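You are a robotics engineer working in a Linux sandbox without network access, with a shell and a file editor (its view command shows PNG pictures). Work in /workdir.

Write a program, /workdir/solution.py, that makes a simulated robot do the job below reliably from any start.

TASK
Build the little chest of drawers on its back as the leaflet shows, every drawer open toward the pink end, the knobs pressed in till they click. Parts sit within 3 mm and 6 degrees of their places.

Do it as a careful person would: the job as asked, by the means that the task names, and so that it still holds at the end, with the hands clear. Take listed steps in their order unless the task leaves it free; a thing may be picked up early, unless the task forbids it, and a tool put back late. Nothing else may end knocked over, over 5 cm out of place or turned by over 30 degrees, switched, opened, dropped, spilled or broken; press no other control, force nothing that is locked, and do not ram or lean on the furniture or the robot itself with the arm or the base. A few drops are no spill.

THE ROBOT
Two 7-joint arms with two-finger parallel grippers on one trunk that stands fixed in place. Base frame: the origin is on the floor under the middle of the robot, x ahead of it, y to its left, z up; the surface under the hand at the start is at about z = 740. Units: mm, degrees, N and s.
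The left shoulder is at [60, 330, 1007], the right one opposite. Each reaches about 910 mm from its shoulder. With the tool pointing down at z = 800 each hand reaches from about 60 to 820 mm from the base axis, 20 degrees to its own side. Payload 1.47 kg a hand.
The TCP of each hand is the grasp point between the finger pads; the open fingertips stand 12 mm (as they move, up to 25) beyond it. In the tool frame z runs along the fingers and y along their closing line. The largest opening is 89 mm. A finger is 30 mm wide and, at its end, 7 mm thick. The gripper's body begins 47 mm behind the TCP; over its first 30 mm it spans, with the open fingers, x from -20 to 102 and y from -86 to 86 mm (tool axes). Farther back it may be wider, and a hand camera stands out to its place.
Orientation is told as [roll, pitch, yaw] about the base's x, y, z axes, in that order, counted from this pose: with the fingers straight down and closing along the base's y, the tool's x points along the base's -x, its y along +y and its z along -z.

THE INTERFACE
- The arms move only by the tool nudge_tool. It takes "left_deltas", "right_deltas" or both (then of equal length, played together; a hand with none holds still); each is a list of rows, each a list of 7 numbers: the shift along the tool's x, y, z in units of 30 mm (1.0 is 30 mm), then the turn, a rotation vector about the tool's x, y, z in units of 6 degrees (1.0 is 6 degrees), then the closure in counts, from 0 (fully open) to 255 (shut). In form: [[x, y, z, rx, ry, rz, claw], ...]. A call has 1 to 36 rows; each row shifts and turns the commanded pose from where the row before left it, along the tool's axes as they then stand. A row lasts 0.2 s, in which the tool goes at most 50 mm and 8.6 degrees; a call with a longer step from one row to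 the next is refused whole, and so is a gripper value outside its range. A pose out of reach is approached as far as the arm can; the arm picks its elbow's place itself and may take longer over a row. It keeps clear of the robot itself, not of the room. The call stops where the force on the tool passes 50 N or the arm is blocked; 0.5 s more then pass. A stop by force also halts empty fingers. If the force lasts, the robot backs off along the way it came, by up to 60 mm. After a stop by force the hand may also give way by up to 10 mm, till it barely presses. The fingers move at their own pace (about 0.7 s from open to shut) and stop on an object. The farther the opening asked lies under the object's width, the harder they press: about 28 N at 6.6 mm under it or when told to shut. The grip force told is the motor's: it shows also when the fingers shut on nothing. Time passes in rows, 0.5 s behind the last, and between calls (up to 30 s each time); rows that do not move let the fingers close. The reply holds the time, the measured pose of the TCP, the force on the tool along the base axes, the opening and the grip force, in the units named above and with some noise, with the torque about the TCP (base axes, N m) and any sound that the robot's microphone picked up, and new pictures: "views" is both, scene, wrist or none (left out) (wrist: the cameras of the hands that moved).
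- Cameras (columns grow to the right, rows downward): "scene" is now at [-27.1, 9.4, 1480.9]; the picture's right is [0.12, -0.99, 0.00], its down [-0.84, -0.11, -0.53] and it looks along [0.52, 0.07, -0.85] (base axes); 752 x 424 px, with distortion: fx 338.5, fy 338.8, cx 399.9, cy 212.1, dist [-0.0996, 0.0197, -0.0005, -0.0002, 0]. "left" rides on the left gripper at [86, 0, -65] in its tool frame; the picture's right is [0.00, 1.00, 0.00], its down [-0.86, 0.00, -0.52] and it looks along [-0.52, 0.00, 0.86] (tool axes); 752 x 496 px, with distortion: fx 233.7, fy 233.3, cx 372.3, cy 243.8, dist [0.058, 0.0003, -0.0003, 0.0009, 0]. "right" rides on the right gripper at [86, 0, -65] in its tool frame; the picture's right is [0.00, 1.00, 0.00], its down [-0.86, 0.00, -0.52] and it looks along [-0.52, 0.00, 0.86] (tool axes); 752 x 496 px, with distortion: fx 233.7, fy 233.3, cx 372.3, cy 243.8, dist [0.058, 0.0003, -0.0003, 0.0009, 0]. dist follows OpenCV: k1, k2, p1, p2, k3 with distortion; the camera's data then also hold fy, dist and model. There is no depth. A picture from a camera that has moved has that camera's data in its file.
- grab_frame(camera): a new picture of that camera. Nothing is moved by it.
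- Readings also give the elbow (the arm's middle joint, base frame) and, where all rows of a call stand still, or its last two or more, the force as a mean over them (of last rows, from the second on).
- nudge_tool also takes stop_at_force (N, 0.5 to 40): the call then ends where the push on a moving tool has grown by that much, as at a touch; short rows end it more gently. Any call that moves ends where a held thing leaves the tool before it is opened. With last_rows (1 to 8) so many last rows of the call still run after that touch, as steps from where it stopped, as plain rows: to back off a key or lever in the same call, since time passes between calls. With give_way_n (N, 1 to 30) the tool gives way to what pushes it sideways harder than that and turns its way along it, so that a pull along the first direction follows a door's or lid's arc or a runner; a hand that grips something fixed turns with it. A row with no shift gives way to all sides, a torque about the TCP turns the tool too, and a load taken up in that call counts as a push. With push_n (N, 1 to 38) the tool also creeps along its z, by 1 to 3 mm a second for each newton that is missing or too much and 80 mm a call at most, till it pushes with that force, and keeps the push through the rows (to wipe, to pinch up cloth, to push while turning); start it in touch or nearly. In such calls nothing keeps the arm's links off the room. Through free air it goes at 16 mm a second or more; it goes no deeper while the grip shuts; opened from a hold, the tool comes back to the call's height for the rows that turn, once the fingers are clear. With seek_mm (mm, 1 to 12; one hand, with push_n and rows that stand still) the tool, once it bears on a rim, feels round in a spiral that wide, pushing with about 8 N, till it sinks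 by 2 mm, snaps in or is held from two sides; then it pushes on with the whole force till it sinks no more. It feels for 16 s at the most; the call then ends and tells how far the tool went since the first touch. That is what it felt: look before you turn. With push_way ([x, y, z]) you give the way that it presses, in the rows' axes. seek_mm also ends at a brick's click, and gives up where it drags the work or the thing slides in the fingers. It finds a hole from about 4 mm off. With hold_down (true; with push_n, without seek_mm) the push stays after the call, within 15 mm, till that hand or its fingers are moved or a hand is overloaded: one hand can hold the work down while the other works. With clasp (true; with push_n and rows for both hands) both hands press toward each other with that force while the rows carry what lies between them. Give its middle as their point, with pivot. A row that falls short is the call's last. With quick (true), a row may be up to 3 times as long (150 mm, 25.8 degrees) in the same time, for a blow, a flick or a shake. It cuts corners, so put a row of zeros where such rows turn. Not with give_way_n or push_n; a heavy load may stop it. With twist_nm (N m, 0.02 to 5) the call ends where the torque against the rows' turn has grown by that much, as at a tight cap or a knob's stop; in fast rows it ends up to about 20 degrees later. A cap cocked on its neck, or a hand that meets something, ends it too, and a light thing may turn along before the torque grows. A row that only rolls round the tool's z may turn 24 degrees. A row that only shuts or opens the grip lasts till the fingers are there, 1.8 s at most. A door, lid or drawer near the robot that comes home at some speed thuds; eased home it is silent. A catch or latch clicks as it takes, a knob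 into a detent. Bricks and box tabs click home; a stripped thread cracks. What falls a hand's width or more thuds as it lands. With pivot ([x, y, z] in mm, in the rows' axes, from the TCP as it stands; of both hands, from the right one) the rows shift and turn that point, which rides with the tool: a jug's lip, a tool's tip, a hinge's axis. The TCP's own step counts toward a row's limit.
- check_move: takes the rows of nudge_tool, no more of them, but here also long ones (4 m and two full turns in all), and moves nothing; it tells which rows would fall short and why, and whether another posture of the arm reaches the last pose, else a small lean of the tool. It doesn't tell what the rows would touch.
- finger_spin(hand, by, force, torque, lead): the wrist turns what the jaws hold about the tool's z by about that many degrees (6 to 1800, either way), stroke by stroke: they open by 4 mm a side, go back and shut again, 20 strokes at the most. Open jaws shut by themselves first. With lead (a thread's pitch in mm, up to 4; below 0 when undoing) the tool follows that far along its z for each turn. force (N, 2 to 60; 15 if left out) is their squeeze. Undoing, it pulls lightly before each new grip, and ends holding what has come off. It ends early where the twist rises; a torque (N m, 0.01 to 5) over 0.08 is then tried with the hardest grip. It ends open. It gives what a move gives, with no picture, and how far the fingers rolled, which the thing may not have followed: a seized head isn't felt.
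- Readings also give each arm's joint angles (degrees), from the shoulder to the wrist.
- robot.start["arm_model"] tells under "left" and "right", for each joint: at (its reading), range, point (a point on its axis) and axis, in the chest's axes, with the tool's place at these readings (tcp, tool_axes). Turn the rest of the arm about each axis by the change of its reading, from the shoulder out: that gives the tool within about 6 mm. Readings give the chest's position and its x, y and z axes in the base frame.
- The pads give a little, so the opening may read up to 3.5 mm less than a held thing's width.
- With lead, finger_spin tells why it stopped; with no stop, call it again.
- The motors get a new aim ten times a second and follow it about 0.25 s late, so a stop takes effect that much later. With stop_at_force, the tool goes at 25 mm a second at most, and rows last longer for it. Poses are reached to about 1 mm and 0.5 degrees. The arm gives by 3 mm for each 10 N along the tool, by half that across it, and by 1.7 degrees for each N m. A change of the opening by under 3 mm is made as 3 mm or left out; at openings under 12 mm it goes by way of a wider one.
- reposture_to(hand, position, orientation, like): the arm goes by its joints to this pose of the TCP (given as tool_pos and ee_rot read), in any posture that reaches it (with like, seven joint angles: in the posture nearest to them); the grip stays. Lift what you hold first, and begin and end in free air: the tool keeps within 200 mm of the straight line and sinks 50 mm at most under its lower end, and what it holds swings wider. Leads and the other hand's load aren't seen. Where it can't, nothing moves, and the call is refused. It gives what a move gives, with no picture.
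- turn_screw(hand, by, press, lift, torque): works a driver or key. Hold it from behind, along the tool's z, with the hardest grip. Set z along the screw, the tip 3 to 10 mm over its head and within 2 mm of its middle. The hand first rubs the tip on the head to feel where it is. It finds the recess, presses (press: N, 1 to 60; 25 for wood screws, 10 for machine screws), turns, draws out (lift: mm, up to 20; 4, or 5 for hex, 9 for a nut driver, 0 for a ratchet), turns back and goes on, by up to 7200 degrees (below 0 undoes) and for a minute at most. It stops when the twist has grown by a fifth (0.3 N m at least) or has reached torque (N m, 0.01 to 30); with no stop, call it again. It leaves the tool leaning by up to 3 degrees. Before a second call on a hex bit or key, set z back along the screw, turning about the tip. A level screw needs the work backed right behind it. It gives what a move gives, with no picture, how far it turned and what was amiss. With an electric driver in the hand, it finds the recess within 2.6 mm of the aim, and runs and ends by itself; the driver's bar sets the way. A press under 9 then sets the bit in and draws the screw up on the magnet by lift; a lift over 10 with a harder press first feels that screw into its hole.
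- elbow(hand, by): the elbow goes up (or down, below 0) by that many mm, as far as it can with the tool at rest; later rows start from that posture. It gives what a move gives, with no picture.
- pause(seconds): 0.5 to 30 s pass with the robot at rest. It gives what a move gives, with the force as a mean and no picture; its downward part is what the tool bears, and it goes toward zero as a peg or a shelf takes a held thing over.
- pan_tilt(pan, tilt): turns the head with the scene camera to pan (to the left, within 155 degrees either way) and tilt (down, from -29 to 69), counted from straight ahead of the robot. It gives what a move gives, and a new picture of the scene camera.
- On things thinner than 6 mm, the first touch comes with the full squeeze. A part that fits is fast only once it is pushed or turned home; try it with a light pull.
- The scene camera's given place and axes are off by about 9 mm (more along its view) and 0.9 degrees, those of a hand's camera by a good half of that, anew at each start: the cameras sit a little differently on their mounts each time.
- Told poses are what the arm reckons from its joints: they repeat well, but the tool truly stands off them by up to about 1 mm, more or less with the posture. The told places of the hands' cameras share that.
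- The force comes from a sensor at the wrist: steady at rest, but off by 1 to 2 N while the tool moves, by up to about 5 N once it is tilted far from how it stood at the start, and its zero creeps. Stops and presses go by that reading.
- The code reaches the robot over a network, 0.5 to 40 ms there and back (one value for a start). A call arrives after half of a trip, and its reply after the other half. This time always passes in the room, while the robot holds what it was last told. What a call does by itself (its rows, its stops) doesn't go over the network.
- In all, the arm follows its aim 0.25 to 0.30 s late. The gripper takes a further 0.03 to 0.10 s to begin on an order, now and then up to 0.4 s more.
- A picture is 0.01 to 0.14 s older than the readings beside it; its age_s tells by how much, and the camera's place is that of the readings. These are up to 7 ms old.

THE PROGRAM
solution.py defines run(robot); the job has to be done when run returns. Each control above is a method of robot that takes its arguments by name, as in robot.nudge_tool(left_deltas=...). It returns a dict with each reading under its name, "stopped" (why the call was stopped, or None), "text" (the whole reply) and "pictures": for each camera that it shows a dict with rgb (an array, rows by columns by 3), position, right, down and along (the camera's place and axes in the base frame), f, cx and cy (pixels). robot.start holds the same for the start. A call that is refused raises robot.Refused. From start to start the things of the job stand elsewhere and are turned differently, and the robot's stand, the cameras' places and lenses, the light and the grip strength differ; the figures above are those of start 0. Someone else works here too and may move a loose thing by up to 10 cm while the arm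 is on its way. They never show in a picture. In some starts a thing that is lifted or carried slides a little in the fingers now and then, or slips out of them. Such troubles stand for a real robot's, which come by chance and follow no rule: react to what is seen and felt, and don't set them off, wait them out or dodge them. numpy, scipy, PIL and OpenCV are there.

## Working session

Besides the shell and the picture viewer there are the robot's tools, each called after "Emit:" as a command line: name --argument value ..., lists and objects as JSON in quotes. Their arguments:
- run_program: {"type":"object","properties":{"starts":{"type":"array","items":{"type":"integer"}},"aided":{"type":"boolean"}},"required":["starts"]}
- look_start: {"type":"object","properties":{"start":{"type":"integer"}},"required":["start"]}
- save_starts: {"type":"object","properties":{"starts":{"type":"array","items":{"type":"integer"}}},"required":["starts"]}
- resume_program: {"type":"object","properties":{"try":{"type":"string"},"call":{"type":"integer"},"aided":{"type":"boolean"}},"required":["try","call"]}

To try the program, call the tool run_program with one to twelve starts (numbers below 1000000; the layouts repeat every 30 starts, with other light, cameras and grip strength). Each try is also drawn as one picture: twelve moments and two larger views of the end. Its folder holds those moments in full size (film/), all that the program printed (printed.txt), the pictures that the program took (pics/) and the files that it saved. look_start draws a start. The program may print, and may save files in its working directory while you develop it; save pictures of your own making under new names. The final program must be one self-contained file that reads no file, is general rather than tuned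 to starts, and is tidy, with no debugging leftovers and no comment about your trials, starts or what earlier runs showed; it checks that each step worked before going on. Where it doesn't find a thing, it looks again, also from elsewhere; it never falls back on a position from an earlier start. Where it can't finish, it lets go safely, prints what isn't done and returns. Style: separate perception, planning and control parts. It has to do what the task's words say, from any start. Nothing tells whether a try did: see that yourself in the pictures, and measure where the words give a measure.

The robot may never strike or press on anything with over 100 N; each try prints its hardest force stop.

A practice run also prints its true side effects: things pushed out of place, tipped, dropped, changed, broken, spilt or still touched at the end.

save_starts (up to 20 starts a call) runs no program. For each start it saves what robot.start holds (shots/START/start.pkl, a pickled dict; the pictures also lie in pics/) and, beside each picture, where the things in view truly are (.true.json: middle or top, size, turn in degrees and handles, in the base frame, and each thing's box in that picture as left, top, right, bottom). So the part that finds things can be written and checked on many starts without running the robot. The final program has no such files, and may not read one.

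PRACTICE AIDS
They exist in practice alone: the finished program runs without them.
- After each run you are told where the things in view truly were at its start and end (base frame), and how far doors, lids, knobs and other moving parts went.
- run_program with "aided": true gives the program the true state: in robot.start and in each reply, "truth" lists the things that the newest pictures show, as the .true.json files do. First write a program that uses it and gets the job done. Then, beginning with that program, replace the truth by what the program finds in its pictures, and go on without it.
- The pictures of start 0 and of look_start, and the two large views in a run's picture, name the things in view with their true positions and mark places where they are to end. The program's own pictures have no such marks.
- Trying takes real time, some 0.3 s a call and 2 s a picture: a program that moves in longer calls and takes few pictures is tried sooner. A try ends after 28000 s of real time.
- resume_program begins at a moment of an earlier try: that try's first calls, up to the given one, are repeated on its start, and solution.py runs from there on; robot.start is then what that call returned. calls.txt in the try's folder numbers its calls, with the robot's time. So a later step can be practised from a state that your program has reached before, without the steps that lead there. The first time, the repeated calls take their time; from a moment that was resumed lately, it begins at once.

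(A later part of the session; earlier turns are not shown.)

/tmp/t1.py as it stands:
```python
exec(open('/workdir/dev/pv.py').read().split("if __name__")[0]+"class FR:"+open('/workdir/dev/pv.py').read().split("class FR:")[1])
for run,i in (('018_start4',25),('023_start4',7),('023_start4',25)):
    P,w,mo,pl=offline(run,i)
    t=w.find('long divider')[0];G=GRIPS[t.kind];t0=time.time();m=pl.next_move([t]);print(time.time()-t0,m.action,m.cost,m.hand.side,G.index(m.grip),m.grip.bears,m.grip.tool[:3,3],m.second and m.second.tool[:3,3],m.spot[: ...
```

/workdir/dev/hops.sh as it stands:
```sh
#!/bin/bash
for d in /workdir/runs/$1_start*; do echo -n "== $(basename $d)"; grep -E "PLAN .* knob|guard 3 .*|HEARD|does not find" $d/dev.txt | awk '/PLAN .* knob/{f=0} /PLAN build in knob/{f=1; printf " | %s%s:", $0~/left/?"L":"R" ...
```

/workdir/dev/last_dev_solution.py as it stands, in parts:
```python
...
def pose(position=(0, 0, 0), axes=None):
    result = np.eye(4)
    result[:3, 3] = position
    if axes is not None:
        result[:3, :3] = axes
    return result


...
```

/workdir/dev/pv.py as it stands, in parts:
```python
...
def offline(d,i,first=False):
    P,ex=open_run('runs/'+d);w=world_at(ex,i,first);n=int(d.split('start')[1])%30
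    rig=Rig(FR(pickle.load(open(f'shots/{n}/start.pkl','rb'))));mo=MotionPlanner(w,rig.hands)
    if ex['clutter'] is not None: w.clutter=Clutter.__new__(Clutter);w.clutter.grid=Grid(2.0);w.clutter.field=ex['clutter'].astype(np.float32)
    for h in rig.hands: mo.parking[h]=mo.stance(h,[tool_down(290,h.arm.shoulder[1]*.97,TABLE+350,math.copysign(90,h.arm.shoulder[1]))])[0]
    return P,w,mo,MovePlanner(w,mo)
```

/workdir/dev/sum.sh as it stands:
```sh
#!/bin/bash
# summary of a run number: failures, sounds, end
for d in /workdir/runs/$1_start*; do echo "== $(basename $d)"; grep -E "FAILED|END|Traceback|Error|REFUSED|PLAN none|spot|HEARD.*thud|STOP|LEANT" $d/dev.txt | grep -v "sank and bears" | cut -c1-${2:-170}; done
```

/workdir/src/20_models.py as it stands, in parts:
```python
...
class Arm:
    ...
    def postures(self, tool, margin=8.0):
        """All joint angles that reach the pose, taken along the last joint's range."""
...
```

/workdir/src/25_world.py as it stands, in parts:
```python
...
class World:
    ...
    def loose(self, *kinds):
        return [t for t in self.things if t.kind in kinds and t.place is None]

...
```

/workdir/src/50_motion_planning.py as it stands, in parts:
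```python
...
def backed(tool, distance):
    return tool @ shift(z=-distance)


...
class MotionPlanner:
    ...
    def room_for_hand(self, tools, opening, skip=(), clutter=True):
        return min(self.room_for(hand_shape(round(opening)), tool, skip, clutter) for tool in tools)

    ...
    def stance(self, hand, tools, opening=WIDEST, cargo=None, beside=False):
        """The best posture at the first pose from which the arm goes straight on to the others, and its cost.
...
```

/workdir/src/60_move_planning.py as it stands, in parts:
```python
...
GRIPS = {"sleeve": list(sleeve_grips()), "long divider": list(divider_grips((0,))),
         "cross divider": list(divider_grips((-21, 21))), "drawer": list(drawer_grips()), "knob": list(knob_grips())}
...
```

Emit:
run_program --starts '[7,8,9,10,11,12]' --aided true

```text
start 7: the program ran to its end; ended at 1482 s after 778 calls; force stops 0; side effects: none; picture: runs/039_start7/film.png
truly, at the start (base frame, mm): gold chest back middle [359.0, 232.0, 748.0], turned -155.0 degrees; blue chest sleeve middle [356.0, 448.0, 770.0], turned -75.0 degrees; two-slot divider middle [489.0, 400.0, 776.0], turned -90.0 degrees; one-slot divider middle [526.0, 400.0, 776.0], turned -90.0 degrees; one-slot divider middle [562.0, 400.0, 776.0], turned -90.0 degrees; pink little drawer middle [291.0, 54.0, 770.0], turned -137.0 degrees; pink little drawer middle [421.0, 80.0, 770.0], turned -64.0 degrees; white little drawer middle [301.0, -32.0, 770.0], turned -80.0 degrees; white little drawer middle [456.0, -15.0, 770.0], turned 121.0 degrees; teal little drawer middle [417.0, -166.0, 770.0], turned -19.0 degrees; teal little drawer middle [462.0, -98.0, 770.0], turned 179.0 degrees; drawer knob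 middle [589.0, 100.0, 747.0], turned -43.0 degrees; drawer knob middle [693.0, -57.0, 747.0], turned -100.0 degrees; drawer knob middle [389.0, -70.0, 747.0], turned 6.0 degrees; drawer knob middle [515.0, -53.0, 747.0], turned -5.0 degrees; drawer knob middle [510.0, 192.0, 747.0], turned 33.0 degrees
truly, at the end (base frame, mm): gold chest back middle [362.0, 230.0, 748.0], turned -155.0 degrees; blue chest sleeve middle [362.0, 231.0, 773.0], turned -155.0 degrees; two-slot divider middle [362.0, 230.0, 773.0], turned 115.0 degrees; one-slot divider middle [353.0, 250.0, 773.0], turned 25.0 degrees; one-slot divider middle [371.0, 211.0, 773.0], turned -155.0 degrees; pink little drawer middle [407.0, 204.0, 773.0], turned 25.0 degrees; pink little drawer middle [353.0, 178.0, 773.0], turned 25.0 degrees; white little drawer middle [335.0, 218.0, 773.0], turned 26.0 degrees; white little drawer middle [388.0, 242.0, 773.0], turned 25.0 degrees; teal little drawer middle [370.0, 283.0, 773.0], turned 25.0 degrees; teal little drawer middle [316.0, 257.0, 773.0], turned 25.0 degrees; drawer knob middle [353.0, 178.0, 808.0], turned -15.0 degrees; drawer knob middle [693.0, -57.0, 747.0], turned -100.0 degrees; drawer knob middle [370.0, 283.0, 808.0], turned -155.0 degrees; drawer knob middle [388.0, 242.0, 808.0], turned -50.0 degrees; drawer knob middle [407.0, 204.0, 808.0], turned -65.0 degrees
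Not built in: knob

start 8: the program ran to its end; ended at 1432 s after 782 calls; force stops 0; side effects: none; picture: runs/039_start8/film.png
truly, at the start (base frame, mm): gold chest back middle [653.0, 141.0, 748.0], turned -92.0 degrees; blue chest sleeve middle [495.0, 329.0, 770.0], turned 29.0 degrees; two-slot divider middle [639.0, 300.0, 776.0], turned -90.0 degrees; one-slot divider middle [676.0, 300.0, 776.0], turned -90.0 degrees; one-slot divider middle [712.0, 300.0, 776.0], turned -90.0 degrees; pink little drawer middle [405.0, 40.0, 770.0], turned -96.0 degrees; pink little drawer middle [520.0, 48.0, 770.0], turned -98.0 degrees; white little drawer middle [462.0, -61.0, 770.0], turned -127.0 degrees; white little drawer middle [601.0, -130.0, 770.0], turned 29.0 degrees; teal little drawer middle [496.0, -265.0, 770.0], turned -86.0 degrees; teal little drawer middle [453.0, -183.0, 770.0], turned -93.0 degrees; drawer knob middle [764.0, -268.0, 747.0], turned 49.0 degrees; drawer knob middle [828.0, -207.0, 747.0], turned 165.0 degrees; drawer knob middle [742.0, -103.0, 747.0], turned -173.0 degrees; drawer knob middle [741.0, -58.0, 747.0], turned 174.0 degrees; drawer knob middle [719.0, 29.0, 747.0], turned 99.0 degrees
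truly, at the end (base frame, mm): gold chest back middle [657.0, 140.0, 748.0], turned -92.0 degrees; blue chest sleeve middle [658.0, 139.0, 773.0], turned 88.0 degrees; two-slot divider middle [658.0, 139.0, 773.0], turned 178.0 degrees; one-slot divider middle [680.0, 138.0, 773.0], turned 88.0 degrees; one-slot divider middle [637.0, 140.0, 773.0], turned 88.0 degrees; pink little drawer middle [703.0, 167.0, 773.0], turned 88.0 degrees; pink little drawer middle [701.0, 108.0, 773.0], turned 88.0 degrees; white little drawer middle [660.0, 169.0, 773.0], turned 88.0 degrees; white little drawer middle [658.0, 109.0, 773.0], turned 88.0 degrees; teal little drawer middle [615.0, 111.0, 773.0], turned 88.0 degrees; teal little drawer middle [616.0, 170.0, 773.0], turned 88.0 degrees; drawer knob middle [660.0, 169.0, 808.0], turned -91.0 degrees; drawer knob middle [658.0, 109.0, 808.0], turned -102.0 degrees; drawer knob middle [701.0, 108.0, 808.0], turned -102.0 degrees; drawer knob middle [616.0, 170.0, 808.0], turned -177.0 degrees; drawer knob middle [703.0, 167.0, 808.0], turned -91.0 degrees
Not built in: knob

start 9: the program ran to its end; ended at 1513 s after 811 calls; force stops 0; side effects: none; picture: runs/039_start9/film.png
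truly, at the start (base frame, mm): gold chest back middle [552.0, 86.0, 748.0], turned -81.0 degrees; blue chest sleeve middle [499.0, 334.0, 770.0], turned 31.0 degrees; two-slot divider middle [639.0, 300.0, 776.0], turned -90.0 degrees; one-slot divider middle [676.0, 300.0, 776.0], turned -90.0 degrees; one-slot divider middle [712.0, 300.0, 776.0], turned -90.0 degrees; pink little drawer middle [390.0, -68.0, 770.0], turned 67.0 degrees; pink little drawer middle [517.0, -40.0, 770.0], turned -92.0 degrees; white little drawer middle [462.0, -130.0, 770.0], turned -71.0 degrees; white little drawer middle [543.0, -129.0, 770.0], turned -51.0 degrees; teal little drawer middle [469.0, -231.0, 770.0], turned -108.0 degrees; teal little drawer middle [582.0, -220.0, 770.0], turned 57.0 degrees; drawer knob middle [655.0, 200.0, 747.0], turned -154.0 degrees; drawer knob middle [625.0, -88.0, 747.0], turned 130.0 degrees; drawer knob middle [617.0, -36.0, 747.0], turned -58.0 degrees; drawer knob middle [784.0, -193.0, 747.0], turned 157.0 degrees; drawer knob middle [600.0, -282.0, 747.0], turned 155.0 degrees
truly, at the end (base frame, mm): gold chest back middle [553.0, 89.0, 748.0], turned -80.0 degrees; blue chest sleeve middle [553.0, 89.0, 773.0], turned 100.0 degrees; two-slot divider middle [553.0, 88.0, 773.0], turned -170.0 degrees; one-slot divider middle [532.0, 85.0, 773.0], turned -80.0 degrees; one-slot divider middle [575.0, 92.0, 773.0], turned 100.0 degrees; pink little drawer middle [602.0, 67.0, 773.0], turned 100.0 degrees; pink little drawer middle [591.0, 126.0, 773.0], turned 101.0 degrees; white little drawer middle [559.0, 59.0, 773.0], turned 102.0 degrees; white little drawer middle [548.0, 118.0, 773.0], turned 102.0 degrees; teal little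 drawer middle [517.0, 51.0, 773.0], turned 100.0 degrees; teal little drawer middle [505.0, 109.0, 773.0], turned 101.0 degrees; drawer knob middle [559.0, 59.0, 808.0], turned -108.0 degrees; drawer knob middle [505.0, 109.0, 808.0], turned -158.0 degrees; drawer knob middle [602.0, 67.0, 808.0], turned -64.0 degrees; drawer knob middle [548.0, 118.0, 808.0], turned 127.0 degrees; drawer knob middle [591.0, 126.0, 808.0], turned 149.0 degrees
The chest is built.

start 10: the program ran to its end; ended at 1374 s after 738 calls; force stops 0; side effects: none; picture: runs/039_start10/film.png
truly, at the start (base frame, mm): gold chest back middle [550.0, 167.0, 748.0], turned -30.0 degrees; blue chest sleeve middle [476.0, 391.0, 770.0], turned 64.0 degrees; two-slot divider middle [589.0, 350.0, 776.0], turned -90.0 degrees; one-slot divider middle [626.0, 350.0, 776.0], turned -90.0 degrees; one-slot divider middle [662.0, 350.0, 776.0], turned -90.0 degrees; pink little drawer middle [373.0, 48.0, 770.0], turned -109.0 degrees; pink little drawer middle [455.0, 8.0, 770.0], turned -87.0 degrees; white little drawer middle [531.0, 18.0, 770.0], turned -88.0 degrees; white little drawer middle [478.0, -90.0, 770.0], turned -81.0 degrees; teal little drawer middle [417.0, -218.0, 770.0], turned 72.0 degrees; teal little drawer middle [560.0, -173.0, 770.0], turned 179.0 degrees; drawer knob middle [544.0, -86.0, 747.0], turned -65.0 degrees; drawer knob middle [589.0, -2.0, 747.0], turned 166.0 degrees; drawer knob middle [669.0, 139.0, 747.0], turned -78.0 degrees; drawer knob middle [745.0, -190.0, 747.0], turned -1.0 degrees; drawer knob middle [820.0, -85.0, 747.0], turned -14.0 degrees
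truly, at the end (base frame, mm): gold chest back middle [550.0, 169.0, 748.0], turned -31.0 degrees; blue chest sleeve middle [550.0, 170.0, 773.0], turned 149.0 degrees; two-slot divider middle [550.0, 170.0, 773.0], turned 60.0 degrees; one-slot divider middle [561.0, 189.0, 773.0], turned -31.0 degrees; one-slot divider middle [539.0, 151.0, 773.0], turned -30.0 degrees; pink little drawer middle [546.0, 222.0, 773.0], turned 149.0 degrees; pink little drawer middle [598.0, 192.0, 773.0], turned 149.0 degrees; white little drawer middle [524.0, 186.0, 773.0], turned 149.0 degrees; white little drawer middle [575.0, 155.0, 773.0], turned 150.0 degrees; teal little drawer middle [504.0, 148.0, 773.0], turned 150.0 degrees; teal little drawer middle [554.0, 117.0, 773.0], turned 150.0 degrees; drawer knob middle [598.0, 192.0, 808.0], turned -76.0 degrees; drawer knob middle [575.0, 155.0, 808.0], turned 150.0 degrees; drawer knob middle [524.0, 186.0, 808.0], turned 145.0 degrees; drawer knob middle [546.0, 222.0, 808.0], turned 179.0 degrees; drawer knob middle [504.0, 148.0, 808.0], turned -76.0 degrees
Not built in: knob

start 11: the program ran to its end; ended at 926 s after 537 calls; force stops 0; side effects: none; picture: runs/039_start11/film.png
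truly, at the start (base frame, mm): gold chest back middle [450.0, 96.0, 748.0], turned -83.0 degrees; blue chest sleeve middle [378.0, 282.0, 770.0], turned 32.0 degrees; two-slot divider middle [539.0, 300.0, 776.0], turned -90.0 degrees; one-slot divider middle [576.0, 300.0, 776.0], turned -90.0 degrees; one-slot divider middle [612.0, 300.0, 776.0], turned -90.0 degrees; pink little drawer middle [305.0, -156.0, 770.0], turned 16.0 degrees; pink little drawer middle [491.0, -24.0, 770.0], turned 101.0 degrees; white little drawer middle [381.0, -138.0, 770.0], turned 96.0 degrees; white little drawer middle [398.0, -46.0, 770.0], turned -105.0 degrees; teal little drawer middle [402.0, -220.0, 770.0], turned 155.0 degrees; teal little drawer middle [459.0, -138.0, 770.0], turned 62.0 degrees; drawer knob middle [536.0, -173.0, 747.0], turned 44.0 degrees; drawer knob middle [541.0, -131.0, 747.0], turned 73.0 degrees; drawer knob middle [629.0, -83.0, 747.0], turned 154.0 degrees; drawer knob middle [490.0, -226.0, 747.0], turned -30.0 degrees; drawer knob middle [599.0, 88.0, 747.0], turned -149.0 degrees
truly, at the end (base frame, mm): gold chest back middle [453.0, 99.0, 748.0], turned -83.0 degrees; blue chest sleeve middle [452.0, 99.0, 773.0], turned 97.0 degrees; two-slot divider middle [452.0, 99.0, 773.0], turned 7.0 degrees; one-slot divider middle [431.0, 97.0, 773.0], turned 96.0 degrees; one-slot divider middle [474.0, 101.0, 773.0], turned -83.0 degrees; pink little drawer middle [492.0, 134.0, 773.0], turned 97.0 degrees; pink little drawer middle [499.0, 74.0, 773.0], turned 96.0 degrees; white little drawer middle [450.0, 129.0, 773.0], turned 97.0 degrees; white little drawer middle [457.0, 70.0, 773.0], turned 97.0 degrees; teal little drawer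 middle [413.0, 64.0, 773.0], turned 96.0 degrees; teal little drawer middle [406.0, 122.0, 773.0], turned 97.0 degrees; drawer knob middle [450.0, 129.0, 808.0], turned -81.0 degrees; drawer knob middle [406.0, 122.0, 808.0], turned -79.0 degrees; drawer knob middle [413.0, 64.0, 808.0], turned -54.0 degrees; drawer knob middle [457.0, 70.0, 808.0], turned -51.0 degrees; drawer knob middle [499.0, 74.0, 808.0], turned -84.0 degrees
The chest is built.

start 12: the program ran to its end; ended at 1019 s after 599 calls; force stops 0; side effects: none; picture: runs/039_start12/film.png
truly, at the start (base frame, mm): gold chest back middle [510.0, 204.0, 748.0], turned 88.0 degrees; blue chest sleeve middle [447.0, 412.0, 770.0], turned 56.0 degrees; two-slot divider middle [589.0, 400.0, 776.0], turned -90.0 degrees; one-slot divider middle [626.0, 400.0, 776.0], turned -90.0 degrees; one-slot divider middle [662.0, 400.0, 776.0], turned -90.0 degrees; pink little drawer middle [434.0, 66.0, 770.0], turned -117.0 degrees; pink little drawer middle [552.0, 57.0, 770.0], turned -93.0 degrees; white little drawer middle [351.0, 77.0, 770.0], turned -87.0 degrees; white little drawer middle [491.0, -21.0, 770.0], turned -58.0 degrees; teal little drawer middle [401.0, -139.0, 770.0], turned -92.0 degrees; teal little drawer middle [595.0, -57.0, 770.0], turned 76.0 degrees; drawer knob middle [679.0, -22.0, 747.0], turned 139.0 degrees; drawer knob middle [630.0, 231.0, 747.0], turned 131.0 degrees; drawer knob middle [560.0, -180.0, 747.0], turned -102.0 degrees; drawer knob middle [497.0, -155.0, 747.0], turned -49.0 degrees; drawer knob middle [664.0, 109.0, 747.0], turned 28.0 degrees
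truly, at the end (base frame, mm): gold chest back middle [514.0, 205.0, 748.0], turned 88.0 degrees; blue chest sleeve middle [514.0, 204.0, 773.0], turned 88.0 degrees; two-slot divider middle [514.0, 205.0, 773.0], turned 178.0 degrees; one-slot divider middle [535.0, 204.0, 773.0], turned 88.0 degrees; one-slot divider middle [493.0, 205.0, 773.0], turned -92.0 degrees; pink little drawer middle [557.0, 173.0, 773.0], turned 88.0 degrees; pink little drawer middle [558.0, 233.0, 773.0], turned 88.0 degrees; white little drawer middle [515.0, 234.0, 773.0], turned 88.0 degrees; white little drawer middle [513.0, 176.0, 773.0], turned 88.0 degrees; teal little drawer middle [470.0, 177.0, 773.0], turned 88.0 degrees; teal little drawer middle [473.0, 236.0, 773.0], turned 87.0 degrees; drawer knob middle [557.0, 173.0, 808.0], turned -89.0 degrees; drawer knob middle [513.0, 176.0, 808.0], turned -79.0 degrees; drawer knob middle [558.0, 233.0, 808.0], turned -92.0 degrees; drawer knob middle [515.0, 234.0, 808.0], turned 178.0 degrees; drawer knob middle [473.0, 236.0, 808.0], turned -148.0 degrees
The chest is built.
```

```bash
cd /workdir; dev/sum.sh 039 150; dev/hops.sh 039
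```

```text
== 039_start10
 178  304s cpu  45 p49  FAILED the pink drawer is not where it was
 445  736s cpu 107 p107 PLAN set down knob [669.12 139.86 747.  ] left g3 c9.7 spot [ 385. -165.  747.]
 493  820s cpu 124 p115 PLAN set down knob [591.44  34.76 747.  ] left g14 c7.2 spot [ 385. -165.  747.]
 537  900s cpu 132 p123 PLAN none
 537  900s cpu 132 p123 FAILED no hand can bring the knob to its place
 554  938s cpu 144 p128 PLAN none
 554  938s cpu 148 p128 PLAN none
 554  938s cpu 148 p128 FAILED no hand can bring the knob to its place
 572  986s cpu 159 p133 PLAN none
 572  986s cpu 163 p133 PLAN none
 572  986s cpu 163 p133 FAILED no hand can bring the knob to its place
 590 1031s cpu 174 p138 PLAN none
 590 1031s cpu 174 p138 FAILED no hand can bring the knob to its place
 608 1073s cpu 186 p143 PLAN none
 608 1073s cpu 186 p143 FAILED no hand can bring the knob to its place
 626 1116s cpu 198 p148 PLAN none
 626 1116s cpu 198 p148 FAILED no hand can bring the knob to its place
 644 1159s cpu 209 p153 PLAN none
 644 1159s cpu 209 p153 FAILED no hand can bring the knob to its place
 662 1199s cpu 220 p158 PLAN none
 662 1199s cpu 220 p158 FAILED no hand can bring the knob to its place
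 680 1239s cpu 230 p163 PLAN none
 680 1239s cpu 230 p163 FAILED no hand can bring the knob to its place
 698 1281s cpu 241 p168 PLAN none
 698 1281s cpu 241 p168 FAILED no hand can bring the knob to its place
 716 1321s cpu 251 p173 PLAN none
 716 1321s cpu 251 p173 FAILED no hand can bring the knob to its place
 734 1361s cpu 261 p178 PLAN none
 734 1361s cpu 261 p178 FAILED no hand can bring the knob to its place
 738 1374s cpu 261 p178 END ['knob', 'rack', 'strip']
== 039_start11
 485  844s cpu 112 p105 PLAN set down knob [598.48  88.54 747.  ] left g14 c7.8 spot [ 335. -190.  747.]
 537  926s cpu 115 p115 END ['rack', 'strip']
== 039_start12
  71  131s cpu  26 p22  STOP nudge_tool stopped in row 5 (left hand): the held thing left the tool; the commanded pose is now the measured one
  71  131s cpu  26 p22  FAILED the left hand was stopped: stopped in row 5 (left hand): the held thing left the tool; the commanded pose is now the me
 509  870s cpu 109 p115 FAILED the knob does not find its hole
 512  873s cpu 115 p115 PLAN set down knob [554.67 171.38 851.76] right g1 c13.0 spot [ 385. -165.  747.]
 543  927s cpu 121 p121 PLAN set down knob [663.46 109.14 747.  ] left g26 c16.9 spot [ 385. -165.  747.]
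 599 1019s cpu 125 p131 END ['rack', 'strip']
== 039_start7
 469  821s cpu 116 p106 PLAN set down knob [589.52  98.58 747.  ] right g4 c12.1 spot [ 285. -140.  747.]
 512  895s cpu 139 p114 PLAN none
 512  895s cpu 139 p114 FAILED no hand can bring the knob to its place
 535  956s cpu 165 p119 PLAN none
 535  956s cpu 169 p119 PLAN none
 535  956s cpu 169 p119 FAILED no hand can bring the knob to its place
 559 1022s cpu 187 p124 PLAN none
 559 1022s cpu 191 p124 PLAN none
 559 1022s cpu 191 p124 FAILED no hand can bring the knob to its place
 583 1084s cpu 202 p129 PLAN none
 583 1084s cpu 202 p129 FAILED no hand can bring the knob to its place
 607 1131s cpu 212 p134 PLAN none
 607 1131s cpu 212 p134 FAILED no hand can bring the knob to its place
 631 1179s cpu 224 p139 PLAN none
 631 1179s cpu 224 p139 FAILED no hand can bring the knob to its place
 655 1228s cpu 235 p144 PLAN none
 655 1228s cpu 235 p144 FAILED no hand can bring the knob to its place
 679 1275s cpu 247 p149 PLAN none
 679 1275s cpu 247 p149 FAILED no hand can bring the knob to its place
 703 1326s cpu 257 p154 PLAN none
 703 1326s cpu 257 p154 FAILED no hand can bring the knob to its place
 727 1372s cpu 267 p159 PLAN none
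 727 1372s cpu 267 p159 FAILED no hand can bring the knob to its place
 751 1419s cpu 278 p164 PLAN none
 751 1419s cpu 278 p164 FAILED no hand can bring the knob to its place
 775 1469s cpu 290 p169 PLAN none
 775 1469s cpu 290 p169 FAILED no hand can bring the knob to its place
 778 1482s cpu 290 p169 END ['knob', 'rack', 'strip']
== 039_start8
 438  713s cpu  82 p103 PLAN set down knob [740.9  -57.82 747.  ] left g5 c10.4 spot [ 435. -115.  747.]
 482  792s cpu 100 p111 PLAN set down knob [719.26  29.38 747.  ] right g17 c10.2 spot [ 435. -115.  747.]
 531  882s cpu 111 p119 PLAN set down knob [ 741.64 -103.46  747.  ] left g6 c11.2 spot [ 435. -115.  747.]
 579  963s cpu 119 p127 PLAN none
 579  963s cpu 119 p127 FAILED no hand can bring the knob to its place
 599 1008s cpu 130 p132 PLAN none
 599 1008s cpu 133 p132 PLAN none
 599 1008s cpu 133 p132 FAILED no hand can bring the knob to its place
 617 1051s cpu 144 p137 PLAN none
 617 1051s cpu 148 p137 PLAN none
 617 1051s cpu 148 p137 FAILED no hand can bring the knob to its place
 635 1095s cpu 158 p142 PLAN none
 635 1095s cpu 158 p142 FAILED no hand can bring the knob to its place
 653 1135s cpu 170 p147 PLAN none
 653 1135s cpu 170 p147 FAILED no hand can bring the knob to its place
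 671 1176s cpu 180 p152 PLAN none
 671 1176s cpu 180 p152 FAILED no hand can bring the knob to its place
 689 1216s cpu 191 p157 PLAN none
 689 1216s cpu 191 p157 FAILED no hand can bring the knob to its place
 707 1256s cpu 202 p162 PLAN none
 707 1256s cpu 202 p162 FAILED no hand can bring the knob to its place
 725 1297s cpu 215 p167 PLAN none
 725 1297s cpu 215 p167 FAILED no hand can bring the knob to its place
 743 1340s cpu 226 p172 PLAN none
 743 1340s cpu 226 p172 FAILED no hand can bring the knob to its place
 761 1380s cpu 236 p177 PLAN none
 761 1380s cpu 236 p177 FAILED no hand can bring the knob to its place
 779 1420s cpu 247 p182 PLAN none
 779 1420s cpu 247 p182 FAILED no hand can bring the knob to its place
 782 1432s cpu 247 p182 END ['knob', 'rack', 'strip']
== 039_start9
 264  452s cpu  59 p65  HEARD ['thud']
 264  452s cpu  59 p65  STOP nudge_tool stopped in row 4 (left hand): the held thing left the tool; the commanded pose is now the measured one
 264  452s cpu  59 p65  FAILED the left hand was stopped: stopped in row 4 (left hand): the held thing left the tool; the commanded pose is now the me
 283  492s cpu  75 p70  PLAN hand over white drawer [586.41 -94.78 758.8 ] right g50 c17.8 spot [ 520.   -100.01  940.  ] HANDOVER g27
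 309  544s cpu  78 p75  PLAN hand over white drawer [490.01 -99.83 939.92] left g27 c7.7 spot [490.    21.21 848.79] HANDOVER g0
 344  604s cpu  80 p82  FAILED the teal drawer is not where it was
 547  988s cpu 138 p125 HEARD ['thud']
 547  988s cpu 138 p125 STOP nudge_tool stopped in row 4 (left hand): the held thing left the tool; the commanded pose is now the measured one
 547  988s cpu 138 p125 FAILED the left hand was stopped: stopped in row 4 (left hand): the held thing left the tool; the commanded pose is now the me
 567 1025s cpu 151 p130 PLAN drag knob [661.98 108.26 751.  ] left g- c11.2 spot [681.98 108.26 744.5 ]
 648 1185s cpu 172 p144 PLAN set down knob [ 784.48 -192.9   747.  ] right g6 c11.4 spot [ 435. -115.  747.]
 688 1247s cpu 180 p152 PLAN drag knob [665.18 -56.38 747.  ] right g- c8.6 spot [639.09 -61.57 747.  ]
 712 1302s cpu 192 p157 PLAN drag knob [666.62 -58.66 747.  ] right g- c8.9 spot [639.26 -64.6  747.  ]
 736 1363s cpu 204 p162 PLAN drag knob [665.48 -59.74 747.  ] right g- c8.4 spot [637.81 -65.81 747.  ]
 760 1424s cpu 217 p167 PLAN set down knob [658.04 -62.84 747.  ] right g10 c13.8 spot [ 435. -115.  747.]
 811 1513s cpu 220 p177 END ['rack', 'strip']
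== 039_start10 | R374: 1.2 SNAP | R396: 1.7 SNAP | R418: 1.7 SNAP | R470: 1.6 SNAP | R516: 1.3 SNAP
== 039_start11 | R352: 1.9 SNAP | L376: 2.3 SNAP | L405: 4.9 2.7 SNAP | R435: 2.5 SNAP | R461: 1.9 SNAP | L505: 1.8 SNAP
== 039_start12 | L376: 2.8 SNAP | R402: 1.8 SNAP | R427: 2.5 SNAP | L451: 6.7 7.2 8.0 2.8 SNAP | R486: -0.3 | R522: 0.8 SNAP | R565: 0.8 SNAP
== 039_start7 | R364: 3.0 SNAP | R387: 2.1 SNAP | L412: 3.0 SNAP | L438: 9.5 3.0 SNAP | R491: 2.3 SNAP
== 039_start8 | R392: 1.7 SNAP | R413: 2.0 SNAP | L461: 1.1 SNAP | R507: 1.9 SNAP | L556: 1.2 SNAP
== 039_start9 | R489: 2.0 SNAP | L510: 1.5 SNAP | L534: | L592: 5.7 1.6 SNAP | R622: 2.5 SNAP | R667: 1.8 SNAP | R779: 1.1 SNAP
```

```bash
cd /workdir; cat src/50_motion_planning.py | sed -n 1,168p | grep -v '^\s*$'; cat > /tmp/k9.py <<'EOF'
exec(open('/tmp/t1.py').read().split('\n')[0])
for run,i in (('039_start7',119),('039_start8',132),('039_start10',128)):
    P,w,mo,pl=offline(run,i);k=w.loose('knob');print(run,[(t.middle,t.lost,t.pose[:3,2]) for t in k]);k=k[0]
    for n,g in enumerate(GRIPS['knob']):
        T=k.pose@g.tool
        if T[2,2]>-.5: continue
        tools=[T,backed(T,25)]
        print(n,T[:3,2],round(mo.room_for_hand(tools,g.opening,[k]),1),round(mo.room_for_hand(tools,g.opening,[k],clutter=False),1),[(len(h.arm.postures(T)),round(mo.stance(h,[backed(T,60),T],g.opening)[1],1)) for h in mo.hands])
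EOF
python3 /tmp/k9.py
```

```text
# ======================================================================================
# Planning: room for the hand and the arm, postures, and routes between them
# ======================================================================================
HAND_DOWN = np.diag([-1.0, 1.0, -1.0])
def tool_down(x, y, z, yaw):
    return flat_pose(x, y, z, yaw) @ pose(axes=HAND_DOWN)
def backed(tool, distance):
    return tool @ shift(z=-distance)
def vantage(point, yaw, height, slant):
    """The tool's pose at that height over the table for a picture of a point, seen with that slope from upright."""
    return tool_down(point[0], point[1], TABLE + height, yaw) @ shift(x=slant * (height + 35) - 86)
def posture_cost(joints):
    """Prefers a raised elbow and joints well inside their ranges."""
    def beyond(values, limit):
        return np.maximum(values - limit, 0)
    q = joints.T
    return ((q[2] / 60) ** 2 + (beyond(np.abs(q[0]), 70) / 40) ** 2 + (beyond(np.abs(q[6]), 135) / 15) ** 2
            + (beyond(np.abs(q[4]), 140) / 20) ** 2 + (beyond(-q[5], 60) / 20) ** 2 + (beyond(q[5], 125) / 20) ** 2
            + (beyond(q[3], 150) / 15) ** 2 + (beyond(-q[3], -50) / 20) ** 2 + (beyond(-q[1], 45) / 25) ** 2)
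class MotionPlanner:
    """Answers where a hand fits, how its arm can stand there, and how it gets there.
    `parking` holds each arm's joint angles for waiting."""
    def __init__(self, world, hands):
        self.world, self.hands = world, hands
        self.parking = {}
    def room_for(self, shape, frame, skip=(), clutter=True):
        """How far a shape at that pose keeps from everything but the table and the things skipped."""
        points = apply(frame, shape.skin)
        if points[:, 2].min() < TABLE - 0.5:
            return points[:, 2].min() - TABLE
        near = [t for t in self.world.things
                if t not in skip and not t.lost and np.linalg.norm(t.middle - frame[:3, 3]) < 260]
        room = self.world.distance(points, self.world.solids(skip, near=frame[:3, 3]), clutter).min()
        if near:
            room = min(room, shape.boxes.moved(frame).distance(np.concatenate([t.skin for t in near])).min())
        return room
    def room_for_hand(self, tools, opening, skip=(), clutter=True):
        return min(self.room_for(hand_shape(round(opening)), tool, skip, clutter) for tool in tools)
    def other(self, hand):
        return self.hands[1 - self.hands.index(hand)]
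    @staticmethod
    def _outline(hand, tools, opening, cargo):
        """Points on the hand and its cargo for each of the tool's poses."""
        points = hand_shape(round(opening)).skin[::5]
        if cargo is not None:
            points = np.vstack([points, apply(cargo[1], cargo[0].shape.hull.surface(30.0))])
        return apply_each(tools, points)
    def room_for_arm(self, hand, joints, opening, cargo=None, whole=False):
        """For rows of joint angles: the arm's distance from the room and the robot; if `whole`, the hand's too."""
        tools, balls = hand.arm.body(joints)
        radii = ARM_BALLS[:, 4]
        outline = self._outline(hand, tools, opening, cargo)
        solids = self.world.solids([h.load for h in self.hands] + [cargo and cargo[0]], coarse=True)
        room = (np.minimum(self.world.distance(balls, solids), balls[:, :, 2] - TABLE) - radii).min(1)
        if whole:
            room = np.minimum(room, np.minimum(self.world.distance(outline, solids), outline[:, :, 2] - TABLE).min(1))
        def apart(points, sizes, others, other_sizes):
            distances = np.linalg.norm(points[:, :, None] - others[:, None], axis=3)
            return (distances - np.reshape(sizes, (-1, 1)) - other_sizes).min((1, 2))
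        other = self.other(hand)
        other_tool, other_balls = other.arm.body(other.joints if whole else self.parking.get(other, other.joints))
        other_hand = hand_shape(round(other.opening)).boxes.moved(other_tool[0]) + STAND
        if other.load is not None:
            other_hand += other.load.shape.hull.moved(other_tool[0] @ other.grip)
        rooms = [room, apart(balls, radii, other_balls, radii), apart(outline, 0, other_balls, radii),
                 apart(outline, 0, balls[:, :8], radii[:8]), apart(balls[:, 9:], radii[9:], balls[:, :2], radii[:2]),
                 other_hand.distance(outline.reshape(-1, 3)).reshape(len(tools), -1).min(1),
                 (other_hand.distance(balls[:, 2:].reshape(-1, 3)).reshape(len(tools), -1) - radii[2:]).min(1)]
        return np.min(rooms, 0)
    def stance(self, hand, tools, opening=WIDEST, cargo=None, beside=False):
        """The best posture at the first pose from which the arm goes straight on to the others, and its cost.
        The other arm is taken to be parked, unless this one is to stand `beside` it."""
        if np.linalg.norm(tools[-1][:3, 3] - hand.arm.shoulder) > 920:
            return None, math.inf
        options = [hand.arm.postures(tool) for tool in tools]
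        if not all(len(o) for o in options):
            return None, math.inf
        first = options[0][np.argsort(posture_cost(options[0]))[:160:2]]
        cost, current = np.zeros(len(first)), first
        for others in [first] + options[1:]:
            jumps = np.linalg.norm(current[:, None] - others[None], axis=2)
            current = others[jumps.argmin(1)]
            room = self.room_for_arm(hand, current, opening, cargo, beside)
            cost = np.maximum(cost, posture_cost(current) + (np.maximum(50 - room, 0) / 18) ** 2)
            cost[(room < 10) | (jumps.min(1) > 70)] = math.inf
        best = np.argmin(cost + np.linalg.norm(first - hand.joints, axis=1) / 400)
        return (first[best], cost[best]) if cost[best] < 12 else (None, math.inf)
    def lookout(self, hand, point, yaw, height, slant):
        """The tool's pose nearest to that vantage which the arm reaches with ease; None if there is none."""
        for share, swing in itertools.product(np.arange(0, 0.6, 0.06), (0, 25, -25)):
            tool = vantage(point + share * (hand.arm.shoulder - point), yaw + swing, height, slant)
            if self.room_for_hand([tool], WIDEST) > 30 and self.stance(hand, [tool])[1] < 3:
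                return tool
        return None
    def side_view(self, hand, board):
        """The posture from which the hand's camera sees the face of a board in the other hand; None if there is none."""
        best = None, 6.0
        for swing, side, height in itertools.product((0, 25, -25, 50, -50), (90, -90), (160, 200)):
            joints, cost = self.stance(hand, [vantage(board.middle, yaw_of(board.pose) + side + swing, height, 1.4)], beside=True)
            best = min(best, (joints, cost + abs(swing) / 25), key=lambda option: option[1])
        return best[0]
    def toucher(self, point):
        """The hand and the tool's pose for touching a point from above with the shut fingertips."""
        tools = [tool_down(*point, yaw) @ shift(z=-fingertip(0)) for yaw in range(0, 360, 30)]
        return min(itertools.product(self.hands, tools), key=lambda option: self.stance(
            option[0], [raised(option[1], 60), option[1]], 0)[1] + max(20 - self.room_for_hand([raised(option[1], 20)], 0), 0))
    def route(self, hand, goal, attempt=0):
        """Postures that lead the arm by its joints to the goal, clear of everything; None if none is found."""
        start, cargo = hand.joints, hand.cargo
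        ends = self.room_for_arm(hand, np.array([start, goal]), hand.opening, cargo, True)
        def steps(a, b, size):
            return np.linspace(a, b, int(np.abs(b - a).max() / size) + 2)
        def free(stops):
            path = np.concatenate([steps(a, b, 4.0) for a, b in zip(stops, stops[1:])])
            away = [np.abs(path - end).max(1) for end in (start, goal)]
            needed = np.min([np.full(len(path), 22.0)] + [e - 3 + 0.5 * a for e, a in zip(ends, away)], 0)
            return (self.room_for_arm(hand, path, hand.opening, cargo, True) > needed).all()
        def lifted(joints, height):
            options = hand.arm.postures(raised(hand.arm.body(joints)[0][0], height))
            return options[np.linalg.norm(options - joints, axis=1).argmin()] if len(options) else joints
        def candidates():
            yield []
            for height in (60, 140):
                yield [lifted((start + goal) / 2, height)]
                yield [lifted(start, height), lifted(goal, height)]
            dice = np.random.default_rng(attempt)
            low, high = hand.arm.limits[:, 0] + 12, hand.arm.limits[:, 1] - 12
            for k in range(150):
                middle = np.clip((start + goal) / 2 + dice.normal(0, 12 + k / 5, 7), low, high)
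                yield [lifted(start, 60), middle, lifted(goal, 60)] if k % 2 else [middle]
        for vias in itertools.islice(candidates(), attempt, None):
            stops = [start] + vias + [goal]
            if free(stops):
                return [q for a, b in zip(stops, stops[1:]) for q in steps(a, b, 100.0)[1:]]
        return None
039_start7 [(array([693.48, -57.08, 747.  ]), True, array([0.19, 0.98, 0.  ]))]
0 [-0.02 -0.12 -0.99] -72.6 -72.6 [(0, inf), (10, inf)]
1 [-0.02 -0.12 -0.99] -72.6 -72.6 [(0, inf), (10, inf)]
2 [ 0.01  0.03 -1.  ] -62.6 -62.6 [(0, inf), (90, inf)]
3 [ 0.04  0.2  -0.98] -54.1 -54.1 [(0, inf), (98, np.float64(2.0))]
4 [-0.04 -0.2  -0.98] -72.4 -72.4 [(0, inf), (0, inf)]
5 [ 0.09  0.46 -0.88] -28.4 -28.4 [(0, inf), (130, np.float64(0.0))]
6 [ 0.13  0.66 -0.74] -1.8 -1.8 [(0, inf), (173, np.float64(0.0))]
7 [ 0.14  0.73 -0.67] -21.7 -21.7 [(0, inf), (190, np.float64(0.0))]
8 [-0.03  0.01 -1.  ] -30.2 -30.2 [(0, inf), (77, inf)]
9 [-0.2   0.04 -0.98] -30.4 -30.4 [(0, inf), (0, inf)]
10 [ 0.2  -0.04 -0.98] -31.4 -31.4 [(55, np.float64(3.9)), (88, np.float64(3.3))]
11 [-0.46  0.09 -0.88] -26.9 -26.9 [(0, inf), (0, inf)]
12 [-0.66  0.13 -0.74] -24.2 -24.2 [(0, inf), (0, inf)]
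14 [-0.01 -0.03 -1.  ] -30.5 -30.5 [(0, inf), (87, inf)]
15 [-0.04 -0.2  -0.98] -39.3 -39.3 [(0, inf), (0, inf)]
16 [ 0.04  0.2  -0.98] -17.8 -17.8 [(0, inf), (98, np.float64(2.0))]
17 [-0.09 -0.46 -0.88] -68.2 -68.2 [(80, inf), (0, inf)]
18 [-0.13 -0.66 -0.74] -89.0 -89.0 [(80, inf), (0, inf)]
20 [ 0.03 -0.01 -1.  ] -31.1 -31.1 [(0, inf), (91, inf)]
21 [ 0.2  -0.04 -0.98] -31.4 -31.4 [(94, np.float64(3.3)), (109, np.float64(3.3))]
22 [-0.2   0.04 -0.98] -30.4 -30.4 [(0, inf), (0, inf)]
23 [ 0.46 -0.09 -0.88] -32.4 -32.4 [(145, np.float64(0.0)), (177, np.float64(0.0))]
24 [ 0.66 -0.13 -0.74] -28.2 -28.2 [(103, np.float64(0.0)), (198, np.float64(0.0))]
26 [-0.03 -0.14 -0.99] -60.4 -60.4 [(0, inf), (89, inf)]
27 [-0.03 -0.14 -0.99] -24.3 -24.3 [(0, inf), (89, inf)]
039_start8 [(array([ 827.22, -207.04,  747.  ]), True, array([ 0.97, -0.26,  0.  ]))]
0 [-0.12  0.03 -0.99] 10.2 10.2 [(0, inf), (0, inf)]
1 [-0.12  0.03 -0.99] 12.5 12.5 [(0, inf), (0, inf)]
2 [ 0.03 -0.01 -1.  ] 6.8 6.8 [(0, inf), (0, inf)]
3 [ 0.2  -0.05 -0.98] 4.6 4.6 [(0, inf), (0, inf)]
4 [-0.2   0.05 -0.98] 8.4 8.4 [(0, inf), (0, inf)]
5 [ 0.45 -0.12 -0.88] 0.1 0.1 [(0, inf), (118, np.float64(0.0))]
6 [ 0.65 -0.17 -0.74] -1.9 -1.9 [(0, inf), (211, np.float64(0.0))]
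7 [ 0.72 -0.19 -0.67] -21.7 -21.7 [(0, inf), (81, np.float64(0.1))]
8 [ 0.01  0.03 -1.  ] -29.2 -29.2 [(0, inf), (0, inf)]
9 [ 0.05  0.2  -0.98] -24.2 -24.2 [(0, inf), (0, inf)]
10 [-0.05 -0.2  -0.98] -41.3 -41.3 [(0, inf), (0, inf)]
11 [ 0.12  0.45 -0.88] 5.8 5.8 [(0, inf), (0, inf)]
12 [ 0.17  0.65 -0.74] 38.8 38.8 [(0, inf), (0, inf)]
14 [-0.03  0.01 -1.  ] 8.6 8.6 [(0, inf), (0, inf)]
15 [-0.2   0.05 -0.98] 8.4 8.4 [(0, inf), (0, inf)]
16 [ 0.2  -0.05 -0.98] 4.6 4.6 [(0, inf), (0, inf)]
17 [-0.45  0.12 -0.88] 13.1 13.1 [(0, inf), (0, inf)]
18 [-0.65  0.17 -0.74] -16.8 -16.8 [(0, inf), (0, inf)]
20 [-0.01 -0.03 -1.  ] 6.6 6.6 [(0, inf), (0, inf)]
21 [-0.05 -0.2  -0.98] -5.4 -5.4 [(0, inf), (0, inf)]
22 [ 0.05  0.2  -0.98] 20.0 20.0 [(0, inf), (0, inf)]
23 [-0.12 -0.45 -0.88] -42.8 -42.8 [(0, inf), (0, inf)]
24 [-0.17 -0.65 -0.74] -74.2 -74.2 [(0, inf), (0, inf)]
26 [-0.13  0.04 -0.99] 6.0 6.0 [(0, inf), (0, inf)]
27 [-0.13  0.04 -0.99] 6.0 6.0 [(0, inf), (0, inf)]
039_start10 [(array([821.64, -84.48, 747.  ]), True, array([-0.98,  0.21,  0.  ]))]
0 [ 0.12 -0.03 -0.99] -13.2 -13.2 [(0, inf), (0, inf)]
1 [ 0.12 -0.03 -0.99] -10.8 -10.8 [(0, inf), (0, inf)]
2 [-0.03  0.01 -1.  ] -5.4 -5.4 [(0, inf), (0, inf)]
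3 [-0.2   0.04 -0.98] -5.6 -5.6 [(0, inf), (0, inf)]
4 [ 0.2  -0.04 -0.98] -9.6 -9.6 [(0, inf), (0, inf)]
5 [-0.46  0.1  -0.88] -10.0 -10.0 [(0, inf), (0, inf)]
6 [-0.65  0.14 -0.74] -50.0 -50.0 [(0, inf), (0, inf)]
7 [-0.73  0.15 -0.67] -21.7 -21.7 [(0, inf), (0, inf)]
8 [-0.01 -0.03 -1.  ] -5.9 -5.9 [(0, inf), (0, inf)]
9 [-0.04 -0.2  -0.98] -24.6 -24.6 [(0, inf), (0, inf)]
10 [ 0.04  0.2  -0.98] 9.7 9.7 [(0, inf), (0, inf)]
11 [-0.1  -0.46 -0.88] -62.9 -62.9 [(0, inf), (0, inf)]
12 [-0.14 -0.65 -0.74] -91.3 -91.3 [(0, inf), (0, inf)]
14 [ 0.03 -0.01 -1.  ] -6.8 -6.8 [(0, inf), (0, inf)]
15 [ 0.2  -0.04 -0.98] -9.6 -9.6 [(0, inf), (0, inf)]
16 [-0.2   0.04 -0.98] -5.6 -5.6 [(0, inf), (0, inf)]
17 [ 0.46 -0.1  -0.88] -14.3 -14.3 [(0, inf), (95, np.float64(0.5))]
18 [ 0.65 -0.14 -0.74] -15.9 -15.9 [(0, inf), (162, np.float64(0.0))]
20 [ 0.01  0.03 -1.  ] -43.2 -43.2 [(0, inf), (0, inf)]
21 [ 0.04  0.2  -0.98] -38.1 -38.1 [(0, inf), (0, inf)]
22 [-0.04 -0.2  -0.98] -60.4 -60.4 [(0, inf), (0, inf)]
23 [ 0.1   0.46 -0.88] -5.6 -5.6 [(0, inf), (0, inf)]
24 [ 0.14  0.65 -0.74] 25.4 25.4 [(0, inf), (0, inf)]
26 [ 0.14 -0.03 -0.99] -4.2 -4.2 [(0, inf), (0, inf)]
27 [ 0.14 -0.03 -0.99] -4.2 -4.2 [(0, inf), (0, inf)]
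```

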